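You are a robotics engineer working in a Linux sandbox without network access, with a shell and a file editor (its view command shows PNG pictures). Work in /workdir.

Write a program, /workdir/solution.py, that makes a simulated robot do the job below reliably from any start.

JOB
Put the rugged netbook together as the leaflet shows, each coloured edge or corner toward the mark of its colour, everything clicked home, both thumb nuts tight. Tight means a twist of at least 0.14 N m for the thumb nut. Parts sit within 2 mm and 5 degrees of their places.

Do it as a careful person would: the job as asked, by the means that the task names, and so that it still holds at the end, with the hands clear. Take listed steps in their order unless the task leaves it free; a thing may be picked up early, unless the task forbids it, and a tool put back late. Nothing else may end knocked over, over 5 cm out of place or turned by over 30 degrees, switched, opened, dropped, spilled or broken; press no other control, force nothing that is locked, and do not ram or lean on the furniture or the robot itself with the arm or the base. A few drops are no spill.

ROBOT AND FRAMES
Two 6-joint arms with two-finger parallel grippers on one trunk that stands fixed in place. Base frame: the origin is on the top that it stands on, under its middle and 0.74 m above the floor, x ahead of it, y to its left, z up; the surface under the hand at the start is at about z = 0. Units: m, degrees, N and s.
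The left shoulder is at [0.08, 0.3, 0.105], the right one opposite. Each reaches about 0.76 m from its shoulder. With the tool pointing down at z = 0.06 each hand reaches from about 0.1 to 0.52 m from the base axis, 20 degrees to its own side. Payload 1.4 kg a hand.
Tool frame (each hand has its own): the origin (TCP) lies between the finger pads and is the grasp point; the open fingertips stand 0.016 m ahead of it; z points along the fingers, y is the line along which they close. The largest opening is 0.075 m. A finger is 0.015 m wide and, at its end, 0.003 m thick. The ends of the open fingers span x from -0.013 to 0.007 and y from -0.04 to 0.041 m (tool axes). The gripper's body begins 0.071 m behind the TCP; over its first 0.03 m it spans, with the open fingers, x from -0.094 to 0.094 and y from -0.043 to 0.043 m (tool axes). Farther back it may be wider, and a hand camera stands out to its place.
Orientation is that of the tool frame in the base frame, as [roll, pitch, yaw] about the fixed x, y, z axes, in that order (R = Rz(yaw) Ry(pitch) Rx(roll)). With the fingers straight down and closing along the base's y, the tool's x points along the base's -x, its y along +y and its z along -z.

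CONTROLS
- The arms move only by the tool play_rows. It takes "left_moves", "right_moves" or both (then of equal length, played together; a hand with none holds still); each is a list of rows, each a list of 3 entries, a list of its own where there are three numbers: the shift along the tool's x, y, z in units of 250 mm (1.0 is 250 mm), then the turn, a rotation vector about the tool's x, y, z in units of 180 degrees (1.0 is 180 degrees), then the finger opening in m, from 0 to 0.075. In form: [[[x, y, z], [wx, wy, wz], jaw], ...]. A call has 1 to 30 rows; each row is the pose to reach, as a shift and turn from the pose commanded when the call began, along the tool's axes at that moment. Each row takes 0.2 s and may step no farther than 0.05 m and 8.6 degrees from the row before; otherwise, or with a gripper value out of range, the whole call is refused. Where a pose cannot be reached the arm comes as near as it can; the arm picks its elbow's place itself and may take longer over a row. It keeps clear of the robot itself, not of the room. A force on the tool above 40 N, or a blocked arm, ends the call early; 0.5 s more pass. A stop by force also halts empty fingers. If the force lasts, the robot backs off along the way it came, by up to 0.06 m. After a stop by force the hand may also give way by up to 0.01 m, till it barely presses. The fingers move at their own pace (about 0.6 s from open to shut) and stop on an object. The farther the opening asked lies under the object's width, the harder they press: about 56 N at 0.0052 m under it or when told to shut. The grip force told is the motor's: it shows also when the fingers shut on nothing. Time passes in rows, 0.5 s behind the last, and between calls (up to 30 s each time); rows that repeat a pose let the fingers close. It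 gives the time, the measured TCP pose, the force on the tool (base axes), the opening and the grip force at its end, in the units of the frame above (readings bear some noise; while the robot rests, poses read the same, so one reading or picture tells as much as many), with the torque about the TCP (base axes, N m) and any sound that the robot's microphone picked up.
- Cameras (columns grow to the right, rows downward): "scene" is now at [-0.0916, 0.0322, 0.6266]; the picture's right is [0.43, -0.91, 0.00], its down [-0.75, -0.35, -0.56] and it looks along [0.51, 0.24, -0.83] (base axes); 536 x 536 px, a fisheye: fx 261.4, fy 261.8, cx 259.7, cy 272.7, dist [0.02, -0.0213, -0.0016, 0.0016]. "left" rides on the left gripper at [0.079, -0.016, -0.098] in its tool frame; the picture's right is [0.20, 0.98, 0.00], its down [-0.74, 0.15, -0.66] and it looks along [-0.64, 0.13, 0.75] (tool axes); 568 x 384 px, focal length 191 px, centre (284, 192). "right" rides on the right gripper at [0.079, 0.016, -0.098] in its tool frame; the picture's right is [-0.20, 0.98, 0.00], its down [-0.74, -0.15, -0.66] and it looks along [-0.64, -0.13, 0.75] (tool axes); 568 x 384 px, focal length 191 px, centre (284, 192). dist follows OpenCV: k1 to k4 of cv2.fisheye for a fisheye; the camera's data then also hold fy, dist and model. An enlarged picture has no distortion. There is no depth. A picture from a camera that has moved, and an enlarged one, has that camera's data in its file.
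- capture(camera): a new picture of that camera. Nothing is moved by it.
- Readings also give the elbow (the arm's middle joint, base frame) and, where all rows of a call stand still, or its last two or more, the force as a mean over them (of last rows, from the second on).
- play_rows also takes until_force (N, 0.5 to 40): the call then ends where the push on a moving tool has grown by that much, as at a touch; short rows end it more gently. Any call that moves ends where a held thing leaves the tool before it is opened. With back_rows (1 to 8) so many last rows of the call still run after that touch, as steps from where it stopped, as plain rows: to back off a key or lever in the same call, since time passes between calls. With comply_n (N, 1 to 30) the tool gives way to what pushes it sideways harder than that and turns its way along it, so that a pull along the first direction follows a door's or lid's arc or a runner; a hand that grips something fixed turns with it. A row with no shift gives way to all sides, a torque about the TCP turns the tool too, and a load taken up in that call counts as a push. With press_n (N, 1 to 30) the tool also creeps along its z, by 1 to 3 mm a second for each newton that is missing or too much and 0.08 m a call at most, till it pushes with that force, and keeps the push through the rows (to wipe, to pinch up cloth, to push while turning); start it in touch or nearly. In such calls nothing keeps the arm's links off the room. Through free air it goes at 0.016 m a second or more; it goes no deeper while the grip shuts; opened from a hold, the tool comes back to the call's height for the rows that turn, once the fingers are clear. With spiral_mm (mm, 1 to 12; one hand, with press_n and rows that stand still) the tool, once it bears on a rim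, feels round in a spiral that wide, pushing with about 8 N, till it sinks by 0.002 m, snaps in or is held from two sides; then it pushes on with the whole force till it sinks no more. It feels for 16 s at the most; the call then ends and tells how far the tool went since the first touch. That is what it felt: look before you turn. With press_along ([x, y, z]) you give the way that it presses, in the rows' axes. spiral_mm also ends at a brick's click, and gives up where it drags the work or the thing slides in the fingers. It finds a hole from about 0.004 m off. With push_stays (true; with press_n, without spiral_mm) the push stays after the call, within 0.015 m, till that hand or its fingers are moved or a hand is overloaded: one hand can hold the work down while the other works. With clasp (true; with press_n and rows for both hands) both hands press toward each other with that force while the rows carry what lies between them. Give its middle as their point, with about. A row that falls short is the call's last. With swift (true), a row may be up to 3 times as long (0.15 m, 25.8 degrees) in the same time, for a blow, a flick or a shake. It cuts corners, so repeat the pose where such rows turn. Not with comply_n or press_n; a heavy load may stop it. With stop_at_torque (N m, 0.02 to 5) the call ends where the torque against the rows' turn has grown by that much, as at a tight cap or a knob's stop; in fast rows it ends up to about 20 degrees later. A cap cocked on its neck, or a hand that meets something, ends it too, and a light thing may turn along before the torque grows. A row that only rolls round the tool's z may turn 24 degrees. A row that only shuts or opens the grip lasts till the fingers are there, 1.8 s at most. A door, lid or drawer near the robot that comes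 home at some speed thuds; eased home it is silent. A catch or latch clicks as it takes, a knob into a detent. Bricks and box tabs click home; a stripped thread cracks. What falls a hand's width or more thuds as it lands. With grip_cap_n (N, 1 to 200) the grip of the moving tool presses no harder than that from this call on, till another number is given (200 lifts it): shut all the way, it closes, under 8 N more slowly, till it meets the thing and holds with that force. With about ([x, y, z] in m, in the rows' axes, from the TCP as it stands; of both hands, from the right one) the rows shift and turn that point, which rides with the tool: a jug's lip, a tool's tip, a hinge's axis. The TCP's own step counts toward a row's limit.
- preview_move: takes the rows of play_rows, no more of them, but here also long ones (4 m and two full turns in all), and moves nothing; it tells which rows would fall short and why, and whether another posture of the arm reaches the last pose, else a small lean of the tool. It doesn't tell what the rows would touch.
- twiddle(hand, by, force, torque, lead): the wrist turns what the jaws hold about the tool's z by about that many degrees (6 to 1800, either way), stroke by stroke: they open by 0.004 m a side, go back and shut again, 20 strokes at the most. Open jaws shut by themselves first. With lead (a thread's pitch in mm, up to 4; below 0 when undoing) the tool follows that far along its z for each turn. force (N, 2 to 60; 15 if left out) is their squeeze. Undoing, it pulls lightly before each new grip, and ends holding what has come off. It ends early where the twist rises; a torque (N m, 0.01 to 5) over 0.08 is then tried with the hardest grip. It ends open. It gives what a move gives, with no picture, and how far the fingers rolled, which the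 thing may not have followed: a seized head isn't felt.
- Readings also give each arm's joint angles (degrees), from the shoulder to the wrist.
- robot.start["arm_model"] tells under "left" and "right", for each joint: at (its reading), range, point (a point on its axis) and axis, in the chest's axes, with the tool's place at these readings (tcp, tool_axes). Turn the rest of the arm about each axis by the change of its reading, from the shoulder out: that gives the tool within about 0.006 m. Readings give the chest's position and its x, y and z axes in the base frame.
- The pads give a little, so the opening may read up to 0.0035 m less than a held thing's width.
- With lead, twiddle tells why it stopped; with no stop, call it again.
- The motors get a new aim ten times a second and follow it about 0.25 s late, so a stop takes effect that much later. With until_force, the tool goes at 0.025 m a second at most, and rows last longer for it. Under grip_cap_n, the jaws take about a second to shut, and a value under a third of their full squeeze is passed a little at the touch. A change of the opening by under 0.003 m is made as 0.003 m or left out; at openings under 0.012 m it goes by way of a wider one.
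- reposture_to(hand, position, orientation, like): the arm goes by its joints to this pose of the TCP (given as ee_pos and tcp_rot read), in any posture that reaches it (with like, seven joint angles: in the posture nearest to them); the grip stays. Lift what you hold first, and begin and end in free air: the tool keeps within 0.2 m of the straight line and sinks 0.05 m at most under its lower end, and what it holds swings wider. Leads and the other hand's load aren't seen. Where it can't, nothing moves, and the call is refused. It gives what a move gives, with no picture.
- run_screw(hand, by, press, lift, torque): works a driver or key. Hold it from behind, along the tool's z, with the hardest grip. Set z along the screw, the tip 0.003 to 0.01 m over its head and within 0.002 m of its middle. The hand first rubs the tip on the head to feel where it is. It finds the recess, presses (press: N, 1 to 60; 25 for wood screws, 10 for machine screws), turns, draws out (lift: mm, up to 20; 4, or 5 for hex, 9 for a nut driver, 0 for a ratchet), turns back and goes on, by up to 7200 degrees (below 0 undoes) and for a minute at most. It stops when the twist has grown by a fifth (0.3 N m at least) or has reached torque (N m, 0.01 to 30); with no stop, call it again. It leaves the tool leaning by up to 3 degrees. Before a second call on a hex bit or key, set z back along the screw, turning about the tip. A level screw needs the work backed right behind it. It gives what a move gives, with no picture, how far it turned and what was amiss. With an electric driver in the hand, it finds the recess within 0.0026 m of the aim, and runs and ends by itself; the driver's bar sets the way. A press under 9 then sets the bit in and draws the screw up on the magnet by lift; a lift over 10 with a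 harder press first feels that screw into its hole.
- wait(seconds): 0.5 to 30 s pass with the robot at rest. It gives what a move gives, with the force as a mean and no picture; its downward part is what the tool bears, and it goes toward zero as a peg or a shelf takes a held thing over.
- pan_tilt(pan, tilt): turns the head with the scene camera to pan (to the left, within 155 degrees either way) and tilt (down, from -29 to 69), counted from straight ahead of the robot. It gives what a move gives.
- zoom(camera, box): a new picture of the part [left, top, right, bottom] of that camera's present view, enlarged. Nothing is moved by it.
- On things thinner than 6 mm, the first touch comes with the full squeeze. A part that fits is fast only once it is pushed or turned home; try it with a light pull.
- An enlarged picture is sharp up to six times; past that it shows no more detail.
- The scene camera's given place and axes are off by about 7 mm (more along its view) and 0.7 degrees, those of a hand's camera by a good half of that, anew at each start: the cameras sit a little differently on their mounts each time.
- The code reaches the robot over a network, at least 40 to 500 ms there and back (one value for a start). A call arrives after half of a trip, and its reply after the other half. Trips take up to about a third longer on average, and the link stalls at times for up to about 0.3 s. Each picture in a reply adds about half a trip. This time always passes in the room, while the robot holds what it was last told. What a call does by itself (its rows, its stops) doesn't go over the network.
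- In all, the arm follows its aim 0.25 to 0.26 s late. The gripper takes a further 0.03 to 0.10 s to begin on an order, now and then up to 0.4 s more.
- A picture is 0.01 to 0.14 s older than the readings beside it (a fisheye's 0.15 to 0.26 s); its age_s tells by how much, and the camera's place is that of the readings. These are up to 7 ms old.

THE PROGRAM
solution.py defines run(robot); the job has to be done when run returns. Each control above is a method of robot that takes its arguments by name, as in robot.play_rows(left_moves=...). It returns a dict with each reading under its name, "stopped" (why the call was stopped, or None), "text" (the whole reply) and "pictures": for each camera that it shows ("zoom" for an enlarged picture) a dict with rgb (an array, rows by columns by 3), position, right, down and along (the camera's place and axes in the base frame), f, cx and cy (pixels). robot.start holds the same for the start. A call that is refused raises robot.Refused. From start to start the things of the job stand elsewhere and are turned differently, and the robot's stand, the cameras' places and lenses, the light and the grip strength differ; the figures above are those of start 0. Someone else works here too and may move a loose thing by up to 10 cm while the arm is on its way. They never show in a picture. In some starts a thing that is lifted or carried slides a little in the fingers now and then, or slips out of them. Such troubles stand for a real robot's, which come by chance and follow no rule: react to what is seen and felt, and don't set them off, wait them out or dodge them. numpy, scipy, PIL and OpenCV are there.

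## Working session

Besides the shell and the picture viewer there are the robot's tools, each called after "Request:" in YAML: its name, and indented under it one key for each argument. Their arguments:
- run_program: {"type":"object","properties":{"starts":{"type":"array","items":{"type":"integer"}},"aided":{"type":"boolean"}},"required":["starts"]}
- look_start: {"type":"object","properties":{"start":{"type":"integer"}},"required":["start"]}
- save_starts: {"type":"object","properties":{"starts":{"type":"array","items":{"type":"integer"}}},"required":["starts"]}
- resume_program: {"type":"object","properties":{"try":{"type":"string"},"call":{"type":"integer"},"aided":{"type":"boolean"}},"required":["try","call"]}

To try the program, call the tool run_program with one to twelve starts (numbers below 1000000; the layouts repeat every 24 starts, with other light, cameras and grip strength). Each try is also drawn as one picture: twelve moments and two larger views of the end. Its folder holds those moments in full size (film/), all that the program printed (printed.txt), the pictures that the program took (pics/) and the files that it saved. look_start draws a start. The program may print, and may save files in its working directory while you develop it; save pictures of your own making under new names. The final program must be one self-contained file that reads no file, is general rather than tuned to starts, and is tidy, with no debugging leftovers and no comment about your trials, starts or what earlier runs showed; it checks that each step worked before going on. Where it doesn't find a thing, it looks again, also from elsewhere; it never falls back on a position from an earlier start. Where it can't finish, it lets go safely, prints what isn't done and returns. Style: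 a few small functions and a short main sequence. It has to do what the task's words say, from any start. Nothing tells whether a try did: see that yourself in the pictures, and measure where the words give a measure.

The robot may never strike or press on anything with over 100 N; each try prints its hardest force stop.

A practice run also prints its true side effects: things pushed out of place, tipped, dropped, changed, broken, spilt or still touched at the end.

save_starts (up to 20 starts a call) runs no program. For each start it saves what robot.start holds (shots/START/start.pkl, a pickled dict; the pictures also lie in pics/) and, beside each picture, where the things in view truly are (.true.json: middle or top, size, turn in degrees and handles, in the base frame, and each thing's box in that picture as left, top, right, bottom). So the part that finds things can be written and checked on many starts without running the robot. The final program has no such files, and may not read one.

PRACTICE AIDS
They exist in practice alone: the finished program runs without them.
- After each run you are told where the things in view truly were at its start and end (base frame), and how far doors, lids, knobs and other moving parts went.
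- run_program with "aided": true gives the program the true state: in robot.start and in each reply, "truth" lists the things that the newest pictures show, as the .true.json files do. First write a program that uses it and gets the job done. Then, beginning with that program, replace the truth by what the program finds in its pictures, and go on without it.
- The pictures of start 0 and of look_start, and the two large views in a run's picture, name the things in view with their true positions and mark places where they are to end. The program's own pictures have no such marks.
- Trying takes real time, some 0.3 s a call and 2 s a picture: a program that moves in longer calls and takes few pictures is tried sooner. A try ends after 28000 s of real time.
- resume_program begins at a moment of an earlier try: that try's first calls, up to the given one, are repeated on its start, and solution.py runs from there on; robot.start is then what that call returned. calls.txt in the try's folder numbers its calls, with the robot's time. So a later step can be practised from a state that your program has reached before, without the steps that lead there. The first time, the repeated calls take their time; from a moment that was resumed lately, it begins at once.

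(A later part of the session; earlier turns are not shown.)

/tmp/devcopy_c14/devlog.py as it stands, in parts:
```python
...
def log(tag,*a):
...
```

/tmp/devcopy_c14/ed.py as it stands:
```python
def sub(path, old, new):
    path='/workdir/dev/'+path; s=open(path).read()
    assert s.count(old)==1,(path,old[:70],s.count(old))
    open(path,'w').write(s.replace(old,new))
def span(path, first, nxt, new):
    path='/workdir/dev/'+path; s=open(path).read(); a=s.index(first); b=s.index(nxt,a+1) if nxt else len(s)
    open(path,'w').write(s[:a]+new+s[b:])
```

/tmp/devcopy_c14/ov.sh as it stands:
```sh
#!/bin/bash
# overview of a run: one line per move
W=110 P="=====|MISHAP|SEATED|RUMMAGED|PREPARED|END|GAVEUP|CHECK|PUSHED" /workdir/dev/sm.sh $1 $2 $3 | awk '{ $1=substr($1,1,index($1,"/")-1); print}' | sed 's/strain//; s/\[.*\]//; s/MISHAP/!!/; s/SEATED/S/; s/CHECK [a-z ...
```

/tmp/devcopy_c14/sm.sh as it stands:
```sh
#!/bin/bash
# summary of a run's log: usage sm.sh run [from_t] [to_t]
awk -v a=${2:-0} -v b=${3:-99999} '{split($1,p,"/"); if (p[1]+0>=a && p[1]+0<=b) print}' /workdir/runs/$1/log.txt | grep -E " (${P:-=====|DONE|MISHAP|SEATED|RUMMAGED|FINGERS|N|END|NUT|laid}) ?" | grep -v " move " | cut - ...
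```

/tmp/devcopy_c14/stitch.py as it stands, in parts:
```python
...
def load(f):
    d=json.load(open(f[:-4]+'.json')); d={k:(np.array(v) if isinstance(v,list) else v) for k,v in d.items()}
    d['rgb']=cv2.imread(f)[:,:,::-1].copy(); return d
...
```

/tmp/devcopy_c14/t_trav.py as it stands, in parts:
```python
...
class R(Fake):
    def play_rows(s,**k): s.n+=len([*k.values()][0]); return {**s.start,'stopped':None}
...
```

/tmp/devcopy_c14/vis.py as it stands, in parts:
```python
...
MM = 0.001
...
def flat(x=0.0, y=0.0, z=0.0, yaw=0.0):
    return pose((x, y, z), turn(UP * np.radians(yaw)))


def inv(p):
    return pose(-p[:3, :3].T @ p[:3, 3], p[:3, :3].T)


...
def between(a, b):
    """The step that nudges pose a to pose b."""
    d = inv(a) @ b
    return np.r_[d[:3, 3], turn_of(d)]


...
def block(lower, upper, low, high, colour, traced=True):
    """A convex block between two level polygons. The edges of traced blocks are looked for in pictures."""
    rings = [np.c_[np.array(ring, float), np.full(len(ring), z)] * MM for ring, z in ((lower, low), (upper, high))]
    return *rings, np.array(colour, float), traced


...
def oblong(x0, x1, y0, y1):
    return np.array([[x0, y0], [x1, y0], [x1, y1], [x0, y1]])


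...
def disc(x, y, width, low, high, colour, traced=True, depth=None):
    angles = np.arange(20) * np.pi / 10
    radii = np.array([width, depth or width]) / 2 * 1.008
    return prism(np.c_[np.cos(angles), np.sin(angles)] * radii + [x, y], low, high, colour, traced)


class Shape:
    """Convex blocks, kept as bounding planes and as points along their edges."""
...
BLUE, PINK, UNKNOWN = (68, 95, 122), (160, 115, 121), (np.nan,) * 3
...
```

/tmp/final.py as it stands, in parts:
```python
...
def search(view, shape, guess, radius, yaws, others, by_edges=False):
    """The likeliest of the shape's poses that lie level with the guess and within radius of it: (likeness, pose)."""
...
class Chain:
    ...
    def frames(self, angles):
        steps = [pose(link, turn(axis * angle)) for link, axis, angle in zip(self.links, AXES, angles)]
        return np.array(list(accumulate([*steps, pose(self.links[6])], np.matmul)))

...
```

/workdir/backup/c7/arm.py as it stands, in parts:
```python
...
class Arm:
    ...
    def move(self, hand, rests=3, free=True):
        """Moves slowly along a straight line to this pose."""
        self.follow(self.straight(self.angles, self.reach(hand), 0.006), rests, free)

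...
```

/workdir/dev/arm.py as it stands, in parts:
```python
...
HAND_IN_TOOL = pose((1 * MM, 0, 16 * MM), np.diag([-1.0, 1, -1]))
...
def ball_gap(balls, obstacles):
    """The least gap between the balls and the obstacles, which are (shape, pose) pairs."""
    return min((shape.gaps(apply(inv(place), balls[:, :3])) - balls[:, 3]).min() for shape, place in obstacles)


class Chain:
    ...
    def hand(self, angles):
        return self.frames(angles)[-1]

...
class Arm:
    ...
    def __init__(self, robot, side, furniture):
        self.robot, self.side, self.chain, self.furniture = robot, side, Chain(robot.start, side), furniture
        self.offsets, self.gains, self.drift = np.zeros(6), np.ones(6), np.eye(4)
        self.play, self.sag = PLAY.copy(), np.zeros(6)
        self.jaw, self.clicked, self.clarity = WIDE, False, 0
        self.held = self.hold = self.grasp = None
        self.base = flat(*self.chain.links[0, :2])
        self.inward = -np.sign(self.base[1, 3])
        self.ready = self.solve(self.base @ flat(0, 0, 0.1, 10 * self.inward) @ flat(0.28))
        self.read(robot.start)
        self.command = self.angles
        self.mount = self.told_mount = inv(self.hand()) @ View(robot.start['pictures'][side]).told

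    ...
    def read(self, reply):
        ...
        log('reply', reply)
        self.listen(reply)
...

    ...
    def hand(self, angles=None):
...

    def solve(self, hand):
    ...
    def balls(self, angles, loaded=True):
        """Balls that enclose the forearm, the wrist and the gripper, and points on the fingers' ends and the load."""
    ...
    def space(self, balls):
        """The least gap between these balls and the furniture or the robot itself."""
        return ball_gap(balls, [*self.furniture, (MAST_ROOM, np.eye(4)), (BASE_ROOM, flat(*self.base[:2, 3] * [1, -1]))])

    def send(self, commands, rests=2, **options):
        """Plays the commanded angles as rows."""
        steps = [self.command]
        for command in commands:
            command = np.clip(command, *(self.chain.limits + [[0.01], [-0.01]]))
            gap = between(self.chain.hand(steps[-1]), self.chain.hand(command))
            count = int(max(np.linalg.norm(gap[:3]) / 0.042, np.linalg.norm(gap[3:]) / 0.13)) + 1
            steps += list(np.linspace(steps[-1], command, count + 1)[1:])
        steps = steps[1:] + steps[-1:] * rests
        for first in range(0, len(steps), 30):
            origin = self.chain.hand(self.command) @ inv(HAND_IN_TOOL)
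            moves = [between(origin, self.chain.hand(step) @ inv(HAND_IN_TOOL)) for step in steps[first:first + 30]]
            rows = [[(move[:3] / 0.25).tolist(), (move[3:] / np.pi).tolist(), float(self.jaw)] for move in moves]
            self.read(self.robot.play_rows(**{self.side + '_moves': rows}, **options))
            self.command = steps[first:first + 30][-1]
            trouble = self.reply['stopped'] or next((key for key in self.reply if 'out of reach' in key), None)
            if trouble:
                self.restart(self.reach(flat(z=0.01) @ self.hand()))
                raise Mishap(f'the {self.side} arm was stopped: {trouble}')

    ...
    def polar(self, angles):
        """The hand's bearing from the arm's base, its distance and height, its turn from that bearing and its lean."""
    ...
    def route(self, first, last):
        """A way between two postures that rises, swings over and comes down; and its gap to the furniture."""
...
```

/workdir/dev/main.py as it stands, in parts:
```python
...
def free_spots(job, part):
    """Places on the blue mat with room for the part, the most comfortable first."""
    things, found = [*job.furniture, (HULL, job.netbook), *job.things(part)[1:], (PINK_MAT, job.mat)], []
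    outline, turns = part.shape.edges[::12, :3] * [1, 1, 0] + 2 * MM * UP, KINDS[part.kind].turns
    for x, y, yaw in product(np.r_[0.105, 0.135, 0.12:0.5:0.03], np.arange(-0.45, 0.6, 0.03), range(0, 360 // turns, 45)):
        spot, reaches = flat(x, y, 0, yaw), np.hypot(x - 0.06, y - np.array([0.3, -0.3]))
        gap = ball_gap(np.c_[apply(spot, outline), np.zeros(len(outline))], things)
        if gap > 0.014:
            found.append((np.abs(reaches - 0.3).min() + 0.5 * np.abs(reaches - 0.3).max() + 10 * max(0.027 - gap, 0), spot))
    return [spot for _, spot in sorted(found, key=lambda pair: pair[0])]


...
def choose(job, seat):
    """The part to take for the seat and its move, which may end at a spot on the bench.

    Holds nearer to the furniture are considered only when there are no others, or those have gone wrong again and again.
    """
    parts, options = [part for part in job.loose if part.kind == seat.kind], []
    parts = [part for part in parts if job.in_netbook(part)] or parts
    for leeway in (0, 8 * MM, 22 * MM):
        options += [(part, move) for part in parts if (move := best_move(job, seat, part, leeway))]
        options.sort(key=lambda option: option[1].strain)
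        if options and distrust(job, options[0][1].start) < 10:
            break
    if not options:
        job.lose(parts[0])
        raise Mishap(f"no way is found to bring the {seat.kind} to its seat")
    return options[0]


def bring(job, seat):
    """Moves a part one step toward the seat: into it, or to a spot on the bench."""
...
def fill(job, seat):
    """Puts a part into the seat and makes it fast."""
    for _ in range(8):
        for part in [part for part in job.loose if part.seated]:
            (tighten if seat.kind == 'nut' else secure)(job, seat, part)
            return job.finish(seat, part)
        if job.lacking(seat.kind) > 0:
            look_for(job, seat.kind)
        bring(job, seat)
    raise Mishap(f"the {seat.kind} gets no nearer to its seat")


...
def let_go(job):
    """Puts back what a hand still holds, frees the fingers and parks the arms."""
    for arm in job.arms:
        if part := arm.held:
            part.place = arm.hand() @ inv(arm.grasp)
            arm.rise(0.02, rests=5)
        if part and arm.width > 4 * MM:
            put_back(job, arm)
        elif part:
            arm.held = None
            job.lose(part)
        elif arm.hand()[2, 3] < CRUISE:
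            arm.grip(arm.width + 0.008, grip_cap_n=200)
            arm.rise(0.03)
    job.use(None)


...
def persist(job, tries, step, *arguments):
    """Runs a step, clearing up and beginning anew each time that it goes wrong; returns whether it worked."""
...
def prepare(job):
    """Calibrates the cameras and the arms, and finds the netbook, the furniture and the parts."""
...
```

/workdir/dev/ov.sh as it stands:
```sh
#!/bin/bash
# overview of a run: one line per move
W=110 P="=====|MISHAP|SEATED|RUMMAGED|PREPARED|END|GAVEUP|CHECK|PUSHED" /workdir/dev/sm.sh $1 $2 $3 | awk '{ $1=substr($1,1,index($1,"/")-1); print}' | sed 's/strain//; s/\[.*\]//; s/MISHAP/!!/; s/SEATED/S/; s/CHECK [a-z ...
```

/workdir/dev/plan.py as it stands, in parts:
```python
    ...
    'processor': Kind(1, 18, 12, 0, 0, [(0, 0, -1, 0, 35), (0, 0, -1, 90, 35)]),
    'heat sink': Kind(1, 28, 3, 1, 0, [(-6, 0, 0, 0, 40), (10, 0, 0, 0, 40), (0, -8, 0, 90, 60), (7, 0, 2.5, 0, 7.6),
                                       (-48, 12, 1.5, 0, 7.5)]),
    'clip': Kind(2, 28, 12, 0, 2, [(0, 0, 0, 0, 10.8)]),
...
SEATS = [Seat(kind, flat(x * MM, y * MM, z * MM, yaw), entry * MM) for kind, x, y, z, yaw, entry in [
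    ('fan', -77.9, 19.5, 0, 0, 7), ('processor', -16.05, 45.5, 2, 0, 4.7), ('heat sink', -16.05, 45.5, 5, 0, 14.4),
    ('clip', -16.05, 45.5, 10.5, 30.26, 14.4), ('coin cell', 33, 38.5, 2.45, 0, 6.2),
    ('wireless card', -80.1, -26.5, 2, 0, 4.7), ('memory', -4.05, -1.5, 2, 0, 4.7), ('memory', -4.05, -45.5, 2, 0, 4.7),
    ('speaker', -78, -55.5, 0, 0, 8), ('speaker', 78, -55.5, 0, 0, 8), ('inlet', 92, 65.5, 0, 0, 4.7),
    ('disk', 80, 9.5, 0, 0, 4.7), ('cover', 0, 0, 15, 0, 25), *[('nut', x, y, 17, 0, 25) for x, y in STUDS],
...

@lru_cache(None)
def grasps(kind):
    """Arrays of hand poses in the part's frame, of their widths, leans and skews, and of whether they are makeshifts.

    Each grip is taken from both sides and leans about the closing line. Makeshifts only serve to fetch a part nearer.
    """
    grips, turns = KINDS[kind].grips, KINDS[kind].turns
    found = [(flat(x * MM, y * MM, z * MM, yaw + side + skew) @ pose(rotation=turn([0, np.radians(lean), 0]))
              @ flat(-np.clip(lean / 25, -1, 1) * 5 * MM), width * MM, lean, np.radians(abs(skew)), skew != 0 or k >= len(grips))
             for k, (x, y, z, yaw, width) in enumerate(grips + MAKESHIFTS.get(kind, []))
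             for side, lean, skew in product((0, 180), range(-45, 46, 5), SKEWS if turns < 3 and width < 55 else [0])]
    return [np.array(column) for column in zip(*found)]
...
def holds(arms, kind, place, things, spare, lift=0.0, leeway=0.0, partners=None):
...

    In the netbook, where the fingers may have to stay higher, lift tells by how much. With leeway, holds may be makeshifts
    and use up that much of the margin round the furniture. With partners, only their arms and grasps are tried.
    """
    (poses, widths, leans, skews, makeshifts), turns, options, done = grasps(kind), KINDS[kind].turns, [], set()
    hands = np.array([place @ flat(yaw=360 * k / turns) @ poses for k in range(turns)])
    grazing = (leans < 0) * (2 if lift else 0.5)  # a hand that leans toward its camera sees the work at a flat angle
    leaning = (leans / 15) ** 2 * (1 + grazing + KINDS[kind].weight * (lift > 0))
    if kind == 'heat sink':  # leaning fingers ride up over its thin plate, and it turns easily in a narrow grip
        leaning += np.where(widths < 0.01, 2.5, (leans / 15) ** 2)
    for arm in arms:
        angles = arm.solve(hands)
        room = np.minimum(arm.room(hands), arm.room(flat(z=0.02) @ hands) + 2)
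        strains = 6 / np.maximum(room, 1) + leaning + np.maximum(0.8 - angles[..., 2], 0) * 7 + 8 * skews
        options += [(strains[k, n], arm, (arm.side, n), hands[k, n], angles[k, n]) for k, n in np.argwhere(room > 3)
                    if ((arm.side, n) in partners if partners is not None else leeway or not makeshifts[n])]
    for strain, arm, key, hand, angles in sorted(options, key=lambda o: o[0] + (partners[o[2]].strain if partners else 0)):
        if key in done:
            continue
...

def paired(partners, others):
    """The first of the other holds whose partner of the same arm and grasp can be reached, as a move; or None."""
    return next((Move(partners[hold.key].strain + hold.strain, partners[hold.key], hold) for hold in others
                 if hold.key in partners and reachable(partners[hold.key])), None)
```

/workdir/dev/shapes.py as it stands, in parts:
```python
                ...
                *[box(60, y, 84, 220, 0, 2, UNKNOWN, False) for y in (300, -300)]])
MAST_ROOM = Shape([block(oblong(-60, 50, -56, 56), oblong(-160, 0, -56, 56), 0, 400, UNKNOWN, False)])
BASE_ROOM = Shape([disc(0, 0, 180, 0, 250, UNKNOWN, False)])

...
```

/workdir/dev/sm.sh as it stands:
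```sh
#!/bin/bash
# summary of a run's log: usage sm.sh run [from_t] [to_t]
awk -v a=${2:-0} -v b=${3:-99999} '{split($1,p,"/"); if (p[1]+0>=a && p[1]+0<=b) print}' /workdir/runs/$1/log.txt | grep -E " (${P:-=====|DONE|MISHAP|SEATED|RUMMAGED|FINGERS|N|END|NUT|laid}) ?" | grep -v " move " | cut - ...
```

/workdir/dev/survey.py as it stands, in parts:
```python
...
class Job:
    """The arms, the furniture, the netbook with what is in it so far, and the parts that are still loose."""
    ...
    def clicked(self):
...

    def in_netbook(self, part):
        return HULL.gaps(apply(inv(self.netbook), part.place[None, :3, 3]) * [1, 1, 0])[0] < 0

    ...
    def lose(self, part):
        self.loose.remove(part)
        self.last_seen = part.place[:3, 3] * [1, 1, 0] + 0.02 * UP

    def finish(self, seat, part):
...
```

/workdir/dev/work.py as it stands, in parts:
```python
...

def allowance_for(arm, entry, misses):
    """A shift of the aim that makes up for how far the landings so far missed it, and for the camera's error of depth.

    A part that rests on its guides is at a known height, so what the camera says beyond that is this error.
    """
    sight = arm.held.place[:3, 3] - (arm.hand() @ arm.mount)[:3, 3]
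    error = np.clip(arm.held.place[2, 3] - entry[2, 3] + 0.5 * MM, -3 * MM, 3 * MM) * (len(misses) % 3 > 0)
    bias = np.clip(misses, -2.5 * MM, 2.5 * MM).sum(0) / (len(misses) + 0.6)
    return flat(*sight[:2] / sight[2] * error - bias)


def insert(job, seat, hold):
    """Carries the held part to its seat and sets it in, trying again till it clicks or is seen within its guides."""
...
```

```bash
cd /workdir/dev && cat > t_fitbody.py <<'EOF'
from t_prev import *
A=np.array([a for k,a in D if k<30]); 
F=[]
for r in ('032_start0','032_start1'):
    for steps,text in pickle.load(open(f'/workdir/runs/{r}/prev.pkl','rb'))[1]:
        m=re.search(r'\(row (\d+): ',text)
        if 'REFUSED' in text: continue
        k=int(m[1])-1 if m else 30
        F+=list(steps[max(k-7,0):k:2])
F=np.array(F); print(len(A),len(F))
FR=np.array([arm.chain.frames(a) for a in np.r_[A,F]])
H,WR,LE,EL=FR[:,6],FR[:,3,:3,3],FR[:,4,:3,3],FR[:,2,:3,3]
def sbox(p,c,h):
    d=np.abs(p-c)-h; return np.linalg.norm(np.maximum(d,0),axis=-1)+np.minimum(d.max(-1),0)
def model(v,H=H,WR=WR,LE=LE,EL=EL,parts=False):
    S=v[:4*NS].reshape(NS,4); rf,rl,a,b,c,ox,p,q,h,rho,h2,sr,sh=v[4*NS:]
    P=np.concatenate([np.einsum('nij,sj->nsi',H[:,:3,:3],S[:,:3])+H[:,None,:3,3]*1e3,np.stack([WR,LE,(WR+EL)/2,.75*WR+.25*EL],1)*1e3],1)
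    R=np.r_[S[:,3],rf,rl,rf,rf]
    ang=b/100; x=P[...,0]*np.cos(ang)+P[...,2]*np.sin(ang)
    mast=sbox(np.stack([x,P[...,1]],-1),np.array([a-50,0]),np.array([50,c]))
    own=sbox(P,np.array([ox,-300,0]),np.array([p,q,h])); own[:,NS:]=999
    d=np.stack([np.hypot(P[...,0]-60,P[...,1]-300)-rho,P[...,2]-h2],-1); other=np.linalg.norm(np.maximum(d,0),axis=-1)+np.minimum(d.max(-1),0)
    d=np.stack([np.hypot(P[...,0]-60,P[...,1]+300)-sr,P[...,2]-sh],-1); sho=np.linalg.norm(np.maximum(d,0),axis=-1)+np.minimum(d.max(-1),0); sho[:,NS:]=999
    G=np.stack([mast,own,other,sho],1)-R
    return G if parts else G.reshape(len(G),-1)
S0=np.array([[44,0,115,40],[20,25,85,20],[20,-25,85,20],[74,25,100,22],[74,-25,100,22],[45,0,170,35],[-82,-16,117,22],[-82,16,117,15],[-45,0,150,22],[0,24,5,6],[0,-24,5,6],[20,35,55,10],[20,-35,55,10]],float); NS=len(S0)
v0=np.r_[S0.ravel(),35,35,50,15,50,60,55,55,100,90,200,60,170]
def res(v,T):
    G=model(v); m=G.min(1); g=m-T*np.log(np.exp(-(G-m[:,None])/T).sum(1))
    return np.r_[g[:len(A)],np.minimum(g[len(A):],0),(v-v0)/12]
if __name__=='__main__':
    v=v0
    for T in (4,1.5,.5):
        v=least_squares(res,v,args=(T,),loss='soft_l1',f_scale=3,max_nfev=14).x; r=res(v,T)
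        print(T,np.percentile(r[:len(A)],[0,1,5,25,50,75,95,99,100]).round(1),(r[len(A):len(A)+len(F)]<-3).sum(),flush=True)
    np.save('body.npy',v); print(v[:4*NS].reshape(NS,4).round()); print('rf rl a b c ox p q h rho h2 sr sh',v[4*NS:].round())
    G=model(v,parts=True)[:len(A)]; k=G.reshape(len(G),-1).argmin(1); print(Counter(zip((k//(NS+4)).tolist(),(k%(NS+4)).tolist())))
EOF
time timeout 400 python3 t_fitbody.py
```

```text
485 2280
4 [-29.9 -12.3  -8.4  -2.3   1.1   4.9  13.6  21.5  33.5] 73
1.5 [-28.5 -12.4  -8.   -2.2   1.1   5.2  13.6  21.3  34.9] 55
0.5 [-28.2 -12.4  -8.   -2.    1.1   5.1  13.5  21.3  35. ] 53
[[  38.    7.  126.   43.]
 [  23.   20.   68.   30.]
 [   1.  -42.   29.    1.]
 [  83.   54.   69.    1.]
 [  62.  -37.  105.   28.]
 [  66.   -9.  140.   28.]
 [ -40.  -47.    1.  -32.]
 [-101.   23.  119.   -6.]
 [ -49.   37.  180.   -3.]
 [   0.   37.  -24.  -21.]
 [  -8.  -12.  -29.  -35.]
 [  -6.   62.   46.   -6.]
 [  -3.  -62.   79.   -3.]]
rf rl a b c ox p q h rho h2 sr sh [ 23.  35.  65.  41.  42.  41.  61. 107.  89.  90. 201.  63. 186.]
Counter({(0, 3): 97, (0, 1): 45, (0, 7): 43, (0, 11): 39, (0, 5): 29, (0, 4): 28, (3, 7): 17, (0, 0): 16, (0, 9): 14, (2, 3): 14, (1, 11): 13, (1, 6): 12, (1, 1): 12, (2, 4): 11, (1, 2): 10, (0, 6): 10, (0, 2): 10, (2, 11): 9, (3, 11): 7, (0, 12): 7, (1, 10): 6, (0, 8): 6, (3, 12): 5, (0, 14): 5, (0, 16): 4, (1, 9): 3, (3, 1): 2, (2, 5): 2, (0, 10): 1, (3, 4): 1, (2, 8): 1, (0, 15): 1, (2, 7): 1, (3, 6): 1, (0, 13): 1, (1, 12): 1, (1, 3): 1})
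real	0m51.788s
user	0m53.551s
sys	0m1.338s
```

```bash
cd /workdir/runs && for r in 028_* 029_* 030_* 031_*; do awk -v r=$r '/ ===== /{on=($0~/heat sink/); if(on){split($1,p,"/"); printf "\n%s %s %s w%s ", r, p[1], $5, $6}} on&&/ gripped /{ $1="";$2=""; gsub(/ +/," "); printf "%s", $0} on&&/ locate heat/{ n=split($0,q,/[][]/); z=q[4]} on&&/ gripped/{} on&&/MISHAP/{printf " !!%s", substr($0,index($0,"MISHAP")+7,30)}' $r/log.txt; done | cut -c1-150
```

```text
028_start10 277 right w40.20  [ 1.23 -0.2 0.64 -0.55 0.26 0.02] 38.90 40.20 53.50
028_start10 345 left w40.20  [-0.72 -0.07 2.83 -0.2 -0.79 0.03] 38.90 40.20 54.30
028_start12 241 right w60.40  [ 0.72 -0.16 3.73 1.68 -0.68 -0.22] 58.80 60.40 57.80
028_start12 309 right w40.20  [ 1.69 -3.38 2.78 0.12 -1.11 -0.21] 38.80 40.20 58.40
028_start15 287 right w60.40  [ 2.28 -0.92 3.94 0.52 -0.6 -0.37] 58.80 60.40 55.50 !!the right arm was stopped: sto
028_start15 380 left w40.20  [ 0.36 -0.69 2.52 0.37 -0.99 -0.14] 38.90 40.20 56.50
028_start17 365 right w40.20  [ 1.22 3.28 1.67 0.14 -0.55 -0.18] 39.00 40.20 56.00
029_start20 283 right w60.40  [-0.05 1.78 1.92 -0.05 -0.29 0.24] 58.80 60.40 54.20
029_start20 344 right w40.20  [ 0.39 4.27 1.54 0.49 -1.45 0.17] 38.90 40.20 54.20 !!the right hand doesn't settle
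029_start20 480 right w40.20  [ 0.35 -1.96 2.01 0.15 -1.67 -0.56] 38.90 40.20 53.80
029_start21 333 right w40.20  [ 1.56 0.35 1.95 -1.48 -0.15 0.37] 39.10 40.20 54.70
029_start22 247 right w60.40  [ 2.29 -0.38 2.11 -0.02 -1.49 -0. ] 58.80 60.40 50.30
029_start22 316 left w40.20  [-2.74 -0.18 4.41 -2.44 1.35 -0.09] 23.00 40.20 50.10 !!the fingers didn't close on th
029_start22 374 right w40.20  [-0.01 0.26 0.12 0.03 -1.11 0.07] 38.90 40.20 49.70
029_start22 430 left w40.20  [ 1.26 -2.65 3.23 0.37 -2.91 -0.33] 38.90 40.20 49.70
029_start23 238 right w60.40  [-4.69 2.85 5.59 -2.12 0.04 -0.7 ] 0.00 60.40 37.50 !!the fingers didn't close on th
029_start23 307 right w40.20  [ 0.66 -0.33 4.14 0.26 -2.38 -0.39] 38.90 40.20 56.30 !!the fingers didn't close on th
029_start23 370 right w60.40  [-1.55 -2.84 3.52 1.49 0.2 -0.02] 34.80 60.40 56.00 !!the fingers didn't close on th
029_start23 417 right w40.20  [ 1.02 0.62 3.94 0.31 -2.26 0.11] 38.90 40.20 56.30
029_start23 470 left w40.20  [ 1.34 -1.26 1.72 0.28 -1.12 -0.27] 38.90 40.20 55.90
030_start11 256 right w40.00  [ 0.45 -0.24 2.33 1.48 -0.02 0.01] 38.90 40.00 51.90
030_start11 333 left w40.00  [ 1.21 -0.91 1.09 0.28 -0.6 -0.06] 38.90 40.00 51.80
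030_start19 287 right w40.00  [ 2.61 2.72 2.16 -2.15 -0.74 0.83] 23.20 40.00 59.20 !!the fingers didn't close on th
030_start19 351 right w40.00  [-0.06 2.01 3.31 -2.5 -0.55 0.1 ] 23.20 40.00 58.70 !!the fingers didn't close on th
030_start19 399 right w40.00  [-0.59 4.21 2.37 -0.97 -0.1 0.13] 38.90 40.00 59.70
030_start19 460 right w40.00  [ 6.41 3.23 5.91 5.02 -3.16 -1.89] 6.70 40.00 59.40 !!the fingers didn't close on th
030_start19 502 right w60.00  [ 0.19 1.17 1.1 3.33 -0.08 0.14] 58.80 60.00 58.70
030_start19 551 right w60.00  [ 0.94 0.22 1.01 3.13 -0.37 0.02] 58.80 60.00 59.00
030_start19 594 right w60.00  [-0.98 -0.19 0.8 3.24 -0.13 -0. ] 58.80 60.00 59.70
030_start19 636 right w60.00  [-0.34 -0.07 1.09 3.37 -0.26 -0.06] 58.80 60.00 59.40
030_start19 680 right w60.00  [-0.83 -1.48 0.78 3.08 -0.3 -0.37] 58.90 60.00 59.00
030_start19 725 right w60.00  [-1.16 -1.34 0.9 3.1 -0. -0.15] 58.90 60.00 59.50
030_start19 771 right w60.00  [ 0.61 -1.4 0.88 3. -0.21 -0.16] 58.80 60.00 59.70
030_start19 814 right w60.00  [ 0.22 -0.61 0.9 2.96 -0.53 -0.07] 58.80 60.00 59.50 !!the heat sink gets no nearer t
030_start19 869 right w60.00  [-0.23 -0.37 0.92 3.19 0.19 -0.03] 58.80 60.00 59.10
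030_start19 918 right w60.00  [-0.7 1.27 0.92 3.22 0.26 0.04] 58.80 60.00 58.80 !!the right arm was stopped: sto
030_start19 986 right w40.00  [-1.19 -4.23 2.78 1.8 -0.91 0.29] 38.90 40.00 58.70
030_start19 1066 right w40.00  [-1.56 -3.47 3.08 1.79 -1.46 0.1 ] 38.80 40.00 59.10
030_start19 1112 right w40.00  [-2.17 -2.16 3.07 2.08 -1.29 0.3 ] 38.80 40.00 58.80
030_start19 1160 right w40.00  [-1.82 -1.58 3.34 2.58 -1.36 -0. ] 38.80 40.00 58.40
030_start19 1201 right w40.00  [-1.4 -2.22 2.9 1.76 -1.14 0.3 ] 38.90 40.00 59.30
030_start19 1250 right w40.00  [-2.05 -2.79 2.84 1.64 -1.08 0.54] 38.90 40.00 59.10
030_start19 1300 right w40.00  [-1.23 -3.11 2.57 1.77 -1.32 0.01] 38.90 40.00 59.30
030_start19 1348 right w40.00  [-1.69 -4.48 2.51 1.04 -0.78 0.47] 39.00 40.00 58.50 !!the heat sink gets no nearer t
030_start19 1408 right w40.00  [-1.75 -5.13 2.65 1.52 -0.98 0.27] 38.90 40.00 59.00
030_start19 1466 right w40.00  [-1.8 -3.4 2.86 1.95 -1.12 0.26] 38.80 40.00 58.40
030_start19 1516 right w40.00  [-2.37 -3.44 3.27 2.05 -1.06 0.27] 38.90 40.00 58.70
030_start19 1565 right w40.00  [-0.93 -3.64 3.45 2.32 -1.52 0.01] 38.90 40.00 59.60
030_start19 1610 right w40.00  [-1.2 -4.7 2.96 1.56 -1.25 0.28] 39.00 40.00 58.60
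030_start19 1654 right w40.00  [-1.35 -5.8 2.84 1.5 -1.02 0.29] 39.00 40.00 59.40
030_start19 1703 right w40.00  [-1.16 -3.57 3.17 2.2 -1.62 0.16] 38.90 40.00 59.30
030_start19 1749 right w40.00  [-0.88 -5.53 2.83 1.35 -1.1 0.17] 38.90 40.00 59.30 !!the heat sink gets no nearer t
030_start19 1808 right w40.00  [-2.16 -2.13 3.04 2.05 -1.21 0.24] 38.80 40.00 58.90
030_start19 1863 right w40.00  [-1.06 -3.73 3.04 1.84 -1.14 0.15] 38.90 40.00 58.70
030_start19 1910 right w40.00  [-1.75 -2.96 2.59 1.75 -1.17 0.25] 38.90 40.00 59.20
030_start19 1958 right w40.00  [-0.39 -3.07 2.83 1.94 -1.07 0.08] 38.90 40.00 58.90
030_start19 2007 right w40.00  [-0.66 -2.3 3.05 2.37 -1.51 0.12] 38.80 40.00 58.80
030_start19 2052 right w40.00  [-1.41 -3.9 3.43 2.03 -1.25 0.11] 38.90 40.00 59.10
030_start19 2096 right w40.00  [-1.32 -3.33 3.1 2.1 -1.13 0.05] 38.80 40.00 58.80
030_start19 2142 right w40.00  [-0.43 -3.48 3.18 2.01 -1.35 -0.17] 38.90 40.00 59.40 !!the heat sink gets no nearer t
030_start32 451 left w60.00  [-1.27 -1.22 0.6 -3.18 -0.01 0.16] 58.80 60.00 55.10
030_start46 285 right w60.00  [-0.51 -1.2 1.3 -2.2 -1.02 -0.39] 58.70 60.00 49.90
030_start46 366 right w40.00  [ 0.36 0.31 2.76 0.34 -1.66 0.09] 39.00 40.00 50.10
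030_start46 424 left w40.00  [-1.06 -0.95 1.92 0.5 -1.21 -0. ] 39.00 40.00 49.80
031_start25 295 right w60.00  [-2.71 -0.17 3.98 -1.48 -0.38 -0.42] 0.00 60.00 39.90 !!the fingers didn't close on th
031_start25 400 right w40.00  [-0.36 1.11 2.54 1.44 -1.24 0.18] 39.00 40.00 51.60
031_start25 483 left w40.00  !!the left arm was stopped: left
031_start25 523 right w40.00  [ 0.59 1.13 1.07 -0.32 -0.61 0.12] 39.00 40.00 51.40
031_start25 578 left w40.00  [-0.03 -2.05 1.54 0.75 -0.34 -0.1 ] 39.00 40.00 52.20
031_start30 354 right w40.00 
031_start30 378 right w40.00  [-0.48 0.41 -0.71 7.83 -0.49 0.07] 38.50 40.00 50.90
031_start42 339 right w60.00  [ 0.98 0.9 1.95 -2.19 0.01 -0.03] 44.90 60.00 50.10 !!the fingers didn't close on th
031_start42 389 right w40.00  [ 0.77 2.78 1.79 0.09 -0.77 -0.07] 39.10 40.00 50.30
031_start42 445 left w40.00  [-0.56 -1.16 0.97 1.28 -0.08 0.11] 39.10 40.00 49.70
031_start43 278 right w40.00  [ 0.22 2.85 2.97 -2.09 -0.47 0.22] 23.00 40.00 58.70 !!the fingers didn't close on th
031_start43 335 right w7.50  [ 0.71 0.92 -0.74 -1.12 -0.26 0.11] 7.00 7.50 58.70
031_start43 388 left w40.00  [-0.59 -0.28 1.82 0.73 -0.82 0.04] 39.00 40.00 59.20 !!the left arm was stopped: stop
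031_start43 488 left w60.00 
031_start43 544 left w60.00  [-2.81 -7.59 3.66 4.43 0.74 0.41] 0.00 60.00 45.20 !!the fingers didn't close on th
031_start43 621 left w7.50  [ 2.36 -2.34 3.52 -0.96 -2.76 0.12] 6.60 7.50 59.00
```

```bash
cd /workdir/dev && show(){ awk -v a=$2 -v b=$3 '{split($1,p,"/"); if (p[1]+0>=a && p[1]+0<=b) print}' ../runs/$1/log.txt | grep -E " (misfit|touch|wiggled|sunk|eased|forced|allowance|gripped) " | sed 's/^\([0-9]*\)\/[0-9]* /\1 /; s/  */ /g; s/\(\.[0-9]\)[0-9]/\1/g' | paste -sd'|' | sed 's/|\([0-9]* touch\)/\n\1/g' | sed 's/|[0-9]* /|/g; s/wiggled/W/g; s/allowance/A/' | cut -c1-260; echo; }; show 031_start25 1692 1840; show 031_start25 2255 2440; show 031_start30 1174 1370; show 031_start43 621 850; for r in 028_start10 028_start12 028_start15 028_start17 029_start20 029_start21 029_start22 029_start23 030_start11 030_start19 030_start32 030_start46 031_start42; do X=200 ./ov.sh $r | grep -E "^[0-9]+ nut.*S 0" | sed 's/.*lean/lean/' | paste -sd'#'; done
```

```text
1692 misfit [ 1.6 0.1 1.7 0.1 -0.0 -0.1]|gripped [-1.1 0.8 -0.2 -0.1 -0.3 -0.1] 17.5 19.6 52.2
1767 touch 2.9 depth 4.0|W 3.0 [-1.0 -0.1 -0.2 0.5 0.8 -0.0]|W 2.9 [-1.4 -0.4 -0.3 0.4 1.1 0.0]|eased 5.2|misfit [ 4.1 0.9 5.5 -0.4 -1.7 -0.0]|A [-0.1 -0.2] [[1.2 0.1]]
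1812 touch 3.0 depth 4.0|W 2.8 [-1.3 -0.3 -0.5 0.0 0.5 -0.1]|W 2.9 [-2.3 -1.5 -0.6 0.1 1.2 -0.0]|eased 4.8|misfit [ 4.5 0.9 5.4 -0.3 -2.3 -0.0]|A [ 0.1 -0.2] [[-0.0 -0.0]]

2255 misfit [ 0.2 -1.1 0.6 0.3 0.4 -0. ]|gripped [-0.9 0.0 0.5 -0.2 -0.2 -0.2 ] 18.7 19.6 52.3
2331 touch 2.6 depth 4.0|W 2.8 [-0.0 -0.0 0.1 -0.0 0. -0.3 ]|W 2.7 [-0.0 0.0 -0. 0.1 0.1 -0.2 ]|eased 4.1|misfit [ 2.2 1.4 4.6 0.1 0.4 -0.0]|A [ 0.7 -1.3] [[-0.1 2.2 ]]
2368 touch 2.5 depth 4.0|W 2.3 [-1.1 0.1 -0.2 0.2 0.3 -0.2]|sunk 3.7|eased 3.8|misfit [ 4.1 -1.3 4.4 0.1 0. -0.2]|A [ 0.3 -1.0] [[0.6 0.5]]
2410 touch 3.5 depth 4.0|W 2.8 [-2.2 -0.3 -0.9 0.5 0.5 -0.3]|W 2.5 [-3.5 -0.9 -1.4 0.4 0.8 -0.3]|eased 3.8|misfit [ 7.0 0.1 4.9 -0.4 6.5 -0.3]|A [-0.3 -1.0] [[0.8 1.0]]

1174 misfit [ 1.0 1.0 0.6 0.0 -0.0 -0.0]|gripped [-0.1 2.4 -0.6 -0.0 0.0 -0.2] 18.4 19.6 51.0
1247 touch 3.3 depth 4.0|W 3.2 [-0.3 -0.0 -0.0 0. 0.2 -0.1]|W 3.3 [-0.6 -0.1 -0.0 0.3 0.5 0.0]|eased 4.0|misfit [-2.7 -0.6 4.2 0.3 0.9 0.2]|A [ 0.1 -0.4] [[0.4 0.1]]
1285 touch 3.1 depth 4.0|W 2.8 [-0.8 -0.0 -0.2 0.1 0.1 0.1 ]|W 2.6 [-1.2 -0.4 -0.4 0.3 0.5 -0.0]|eased 3.5|misfit [-2.4 -0.0 4.0 0.6 -1.2 0.0]|A [ 0.4 -0.5] [[-0.7 0.5]]
1323 touch 3.5 depth 4.0|W 3.4 [-0.6 -0.2 -0.1 0.2 0.4 -0.0]|W 3.4 [-1.0 -0.4 -0.1 0.2 0.4 0.1]|eased 4.4|misfit [-4.3 1. 4.5 0.1 0.2 -0.0]|A [0.0 0.2] [[ 0.2 -1.5]]
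1364 touch 3.3 depth 4.0|W 3.2 [-0.4 -0.1 -0.1 0.2 0.2 0.0]

693 gripped [ 2.3 -2.3 3.5 -0.9 -2.7 0.1] 6.6 7.5 59.0
725 touch 6.1 depth 9.4|sunk 5.1|eased 5.5|misfit [ 1.3 0.4 8.4 -0.4 -1.7 -0.2]|A [0.4 0.0] [[-0.6 -0.8]]
754 touch 7.8 depth 9.4|W 7.4 [ 0.3 0.8 -0.3 -0.2 0.1 -0.4 ]|W 7.4 [ 0.4 0.5 -0.4 -0.4 0.2 -0.6 ]|sunk 3.2|eased 3.8|forced 3.5|misfit [-1.2 1.2 6.3 -1.0 -0.6 -0.6 ]|A [ 0.2 -3.0] [[0.1 2.2]]
800 touch 10.7 depth 9.4|W 10.6 [ 0.1 0.2 -0.1 -0.2 0.3 -0.2]|W 7.7 [ 0.3 1.6 -3.0 -0.4 0.4 -0.6]|sunk 4.7|eased 5.1|misfit [ 2.4 4.5 4.6 -0.3 -5.1 -0.8]|A [-0.4 -0.5] [[1.9 0.6]]
841 touch 5.6 depth 9.4|sunk 0.6|misfit [-2.2 -0.6 0.7 -0.4 1.8 0.0]|misfit [-1.8 -0.1 1.2 0.3 0.5 0.4]

lean 5.0|S 0 0.4 0.6 4.0|!! the force on the tool passed its limi|!! the held thing left the tool; the com|!! the held thing left the tool; the com|!! the held thing left t#lean 0.0|S 0 0.7 1.5 4.0|!! the held thing left the tool; the com
lean 0.0|S 0 0.9 1.0 4.0|!! the held thing left the tool; the co#lean 5.0|S 0 2.1 3.8 4.0|S 1 1.8 3.4 4.0|S 2 0.4 3.3 4.0|S 3 0.3 3.5 4.0|S 4 1.5 3.8 4.0|S 5 3.1 3.9 4.0|!! the nut doesn't go into its seat#lean 0.0|S 0 0.6 0.6 4.0
lean 0.0|S 0 0.8 0.0 4.0#lean 0.0|S 0 0.8 2.6 4.0|S 1 0.5 2.2 4.0|S 2 0.4 2.1 4.0|S 3 0.2 1.9 4.0
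lean 0.0|S 0 0.1 0.4 4.0#lean 5.0|S 0 1.1 1.1 4.0
lean 15.0|S 0 0.2 1.1 4.0#lean 0.0|S 0 1.0 0.4 4.0
lean 0.0|S 0 2.4 4.6 4.0|S 1 0.6 0.7 4.0#lean 0.0|S 0 0.5 1.7 4.0
lean 15.0|S 0 0.4 0.8 4.0#lean 15.0|S 0 1.5 1.7 4.0|!! the nut isn't on its stud#lean 0.0|S 0 1.3 1.0 4.0
lean 15.0|S 0 3.2 4.5 4.0|S 1 4.0 4.6 4.0|S 2 1.0 0.4 4.0#lean 30.0|S 0 1.2 3.7 4.0|S 1 1.1 3.0 4.0|S 2 1.7 0.0 4.0
lean 10.0|S 0 0.7 0.3 4.0#lean 0.0|S 0 0.3 -0.1 4.0
lean 20.0|S 0 1.0 1.2 4.0|!! nut the held thing left the tool; the
lean 10.0|S 0 0.9 1.0 4.0#lean 20.0|S 0 0.8 0.8 4.0
lean 15.0|S 0 0.7 0.1 4.0#lean 20.0|S 0 0.8 -0.0 4.0
lean 15.0|S 0 0.8 0.6 4.0#lean 5.0|S 0 0.3 1.1 4.0
```

```bash
cd /workdir/dev && mkdir -p ../backup/c15b && cp vis.py shapes.py arm.py plan.py survey.py work.py main.py ../backup/c15b/ && cat > /tmp/e3.py <<'EOF'
import sys; sys.path.insert(0,'/workdir/dev')
from ed import *
sub('shapes.py','''MAST_ROOM = Shape([block(oblong(-60, 50, -56, 56), oblong(-160, 0, -56, 56), 0, 400, UNKNOWN, False)])
BASE_ROOM = Shape([disc(0, 0, 180, 0, 250, UNKNOWN, False)])''','''MAST_ROOM = Shape([block(oblong(-60, 62, -62, 62), oblong(-160, 12, -62, 62), 0, 400, UNKNOWN, False)])
BASE_ROOM = Shape([disc(0, 0, 225, 0, 250, UNKNOWN, False)])''')
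sub('arm.py','''        self.inward = -np.sign(self.base[1, 3])
''','''        self.body = [(MAST_ROOM, np.eye(4)), (BASE_ROOM, flat(*self.base[:2, 3] * [1, -1]))]
        self.inward = -np.sign(self.base[1, 3])
''')
span('arm.py','        return ball_gap(balls, [*self.furniture, (MAST_ROOM','    def send(','''        return ball_gap(balls, [*self.furniture, *self.body])

    def rows(self, steps):
        """These angles as the robot's rows, which count from the last command."""
        origin = self.chain.hand(self.command) @ inv(HAND_IN_TOOL)
        moves = [between(origin, self.chain.hand(step) @ inv(HAND_IN_TOOL)) for step in steps]
        return {self.side + '_moves': [[(move[:3] / 0.25).tolist(), (move[3:] / np.pi).tolist(), float(self.jaw)] for move in moves]}

    def permitted(self, way):
        """Whether the robot, which keeps the arm off its own body, would go this way with a little to spare."""
        way = np.array(way)[np.linspace(0, len(way) - 1, 24).astype(int)] + np.radians([2 * self.inward, 0, 1, 0, 0, 0])
        if self.polar(way[-1])[1] > 0.16 and ball_gap(np.concatenate([self.balls(angles) for angles in way]), self.body) > 0:
            return True
        steps = np.r_[np.linspace(self.command, way[0], 7)[1:], way]
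        reply = self.robot.preview_move(**self.rows(steps))['text']
        log('preview', self.side, np.degrees(way[-1]), reply[:200])
        return 'would meet' not in reply

''')
span('arm.py','''            origin = self.chain.hand(self.command) @ inv(HAND_IN_TOOL)
            moves = [between(origin, self.chain.hand(step) @ inv(HAND_IN_TOOL)) for step in steps[first''','            self.command = steps[first:first + 30][-1]','''            self.read(self.robot.play_rows(**self.rows(steps[first:first + 30]), **options))
''')
span('plan.py','''@lru_cache(None)
def route_gap''','def paired(','''@lru_cache(None)
def passable(arm, leeway, *angles):
    gap, way = arm.route(arm.ready, np.array(angles))
    return gap > -1.3 * leeway - 2 * MM and arm.permitted(way)


def reachable(hold):
    return passable(hold.arm, hold.leeway, *hold.arm.solve(hold.hand))


''')
sub('plan.py','''[(-6, 0, 0, 0, 40), (10, 0, 0, 0, 40), (0, -8, 0, 90, 60), (7, 0, 2.5, 0, 7.6),
                                       (-48, 12, 1.5, 0, 7.5)]),''','''[(-6, 0, 0, 0, 40), (10, 0, 0, 0, 40), (0, -8, 0, 90, 60), (-48, 12, 1.5, 0, 7.5)]),''')
span('plan.py',"    if kind == 'heat sink':  # leaning","    for arm in arms:","""    if kind == 'heat sink':  # its pipe is easier to take off the bench, and its plate steadier to set on the pins
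        leaning += np.where(widths < 0.01, 4 * (lift > 0), (leans / 15) ** 2 + (widths / 0.038) ** 2 * (lift == 0))
""")
sub('main.py','np.r_[0.105, 0.135, 0.12:0.5:0.03]','np.r_[0.135, 0.12:0.5:0.03]')
sub('main.py','''    parts = [part for part in parts if job.in_netbook(part)] or parts
''','''    parts = [part for part in parts if job.in_netbook(part)] or parts
    passable.cache_clear()
''')
sub('main.py','''        for part in [part for part in job.loose if part.seated]:
''','''        for part in [part for part in job.loose if part.seated or job.clicked() and job.in_netbook(part)]:
''')
sub('survey.py','''    def in_netbook(self, part):''','''    def forget_clicks(self):
        for arm in self.arms:
            arm.clicked = False

    def in_netbook(self, part):''')
sub('survey.py','''        self.loose.remove(part)
        log('DONE',''','''        self.loose.remove(part)
        self.forget_clicks()
        log('DONE',''')
sub('work.py','''    for arm in job.arms:
        arm.clicked = False
    insert(''','''    job.forget_clicks()
    insert(''')
EOF
python3 /tmp/e3.py && grep -n "class Fake" -A12 truth.py | head -30; cat > exp10.py <<'EOF'
import sys; sys.path.insert(0,'/workdir/dev')
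from main import *
import devlog; devlog.S['on']=True
def run(robot):
    job=Job(robot); prepare(job)
    seat=[s for s in SEATS if s.kind=='nut'][0]
    nuts=sorted([p for p in job.loose if p.kind=='nut'],key=lambda p:p.place[0,3]); far=nuts[1]; far.kind='coin cell'
    def step(job):
        bring(job,seat)
    persist(job,3,step)
    persist(job,3,let_go); log('END')
EOF
cp exp10.py ../solution.py
```

```text
16:class Fake:
17-    def __init__(s,st): s.start=pickle.load(open(f'/workdir/shots/{st}/start.pkl','rb'))
```

Request:
run_program:
  starts: [43,19]
  aided: true

```text
start 43: the program ran to its end; ended at 208 s after 87 calls; force stops 0; side effects: none; picture: runs/033_start43/film.png
truly, at the start (base frame, m): processor middle [0.189, -0.015, 0.014], turned 0.0 degrees; blower fan middle [0.507, 0.461, 0.006], turned -102.0 degrees; copper heat sink middle [0.365, -0.165, 0.007], turned -93.0 degrees; slim disk middle [0.431, 0.216, 0.005], turned -19.0 degrees; charging inlet middle [0.408, 0.039, 0.006], turned 57.0 degrees; speaker middle [0.578, -0.111, 0.006], turned -113.0 degrees; speaker middle [0.449, -0.044, 0.006], turned -118.0 degrees; service cover middle [0.127, 0.562, 0.006], turned 133.0 degrees; spring clip middle [0.204, -0.2, 0.014], turned -30.0 degrees; blue memory board middle [0.256, -0.035, 0.014], turned -90.0 degrees; blue memory board middle [0.256, -0.14, 0.014], turned -90.0 degrees; wireless card middle [0.189, -0.085, 0.014], turned -90.0 degrees; coin cell middle [0.189, -0.145, 0.014], turned -90.0 degrees; thumb nut middle [0.181, -0.275, 0.005], turned 63.0 degrees; thumb nut middle [0.022, -0.179, 0.005], turned -90.0 degrees; netbook battery middle [0.37, 0.5, 0.01], turned -87.0 degrees
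truly, at the end (base frame, m): processor middle [0.189, -0.015, 0.014], turned 0.0 degrees; blower fan middle [0.507, 0.461, 0.006], turned -102.0 degrees; copper heat sink middle [0.365, -0.165, 0.007], turned -93.0 degrees; slim disk middle [0.431, 0.216, 0.005], turned -19.0 degrees; charging inlet middle [0.408, 0.039, 0.006], turned 57.0 degrees; speaker middle [0.578, -0.111, 0.006], turned -113.0 degrees; speaker middle [0.449, -0.044, 0.006], turned -118.0 degrees; service cover middle [0.127, 0.562, 0.006], turned 133.0 degrees; spring clip middle [0.204, -0.2, 0.014], turned -30.0 degrees; blue memory board middle [0.256, -0.035, 0.014], turned -90.0 degrees; blue memory board middle [0.256, -0.14, 0.014], turned -90.0 degrees; wireless card middle [0.189, -0.085, 0.014], turned -90.0 degrees; coin cell middle [0.189, -0.145, 0.014], turned -90.0 degrees; thumb nut middle [0.181, -0.275, 0.005], turned 63.0 degrees; thumb nut middle [0.022, -0.179, 0.005], turned -90.0 degrees; netbook battery middle [0.37, 0.5, 0.01], turned -87.0 degrees
no way is found to bring the nut to its seat
list index out of range
list index out of range

start 19: the program ran to its end; ended at 212 s after 86 calls; force stops 0; side effects: none; picture: runs/033_start19/film.png
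truly, at the start (base frame, m): processor middle [0.189, -0.015, 0.014], turned 0.0 degrees; blower fan middle [0.507, 0.461, 0.006], turned -102.0 degrees; copper heat sink middle [0.365, -0.165, 0.007], turned -93.0 degrees; slim disk middle [0.431, 0.216, 0.005], turned -19.0 degrees; charging inlet middle [0.408, 0.039, 0.006], turned 57.0 degrees; speaker middle [0.578, -0.111, 0.006], turned -113.0 degrees; speaker middle [0.449, -0.044, 0.006], turned -118.0 degrees; service cover middle [0.127, 0.562, 0.006], turned 133.0 degrees; spring clip middle [0.204, -0.2, 0.014], turned -30.0 degrees; blue memory board middle [0.256, -0.035, 0.014], turned -90.0 degrees; blue memory board middle [0.256, -0.14, 0.014], turned -90.0 degrees; wireless card middle [0.189, -0.085, 0.014], turned -90.0 degrees; coin cell middle [0.189, -0.145, 0.014], turned -90.0 degrees; thumb nut middle [0.181, -0.275, 0.005], turned 63.0 degrees; thumb nut middle [0.022, -0.179, 0.005], turned -90.0 degrees; netbook battery middle [0.37, 0.5, 0.01], turned -87.0 degrees
truly, at the end (base frame, m): processor middle [0.189, -0.015, 0.014], turned 0.0 degrees; blower fan middle [0.507, 0.461, 0.006], turned -102.0 degrees; copper heat sink middle [0.365, -0.165, 0.007], turned -93.0 degrees; slim disk middle [0.431, 0.216, 0.005], turned -19.0 degrees; charging inlet middle [0.408, 0.039, 0.006], turned 57.0 degrees; speaker middle [0.578, -0.111, 0.006], turned -113.0 degrees; speaker middle [0.449, -0.044, 0.006], turned -118.0 degrees; service cover middle [0.127, 0.562, 0.006], turned 133.0 degrees; spring clip middle [0.204, -0.2, 0.014], turned -30.0 degrees; blue memory board middle [0.256, -0.035, 0.014], turned -90.0 degrees; blue memory board middle [0.256, -0.14, 0.014],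 turned -90.0 degrees; wireless card middle [0.189, -0.085, 0.014], turned -90.0 degrees; coin cell middle [0.189, -0.145, 0.014], turned -90.0 degrees; thumb nut middle [0.181, -0.275, 0.005], turned 63.0 degrees; thumb nut middle [0.022, -0.179, 0.005], turned -90.0 degrees; netbook battery middle [0.37, 0.5, 0.01], turned -87.0 degrees
no way is found to bring the nut to its seat
list index out of range
list index out of range
```

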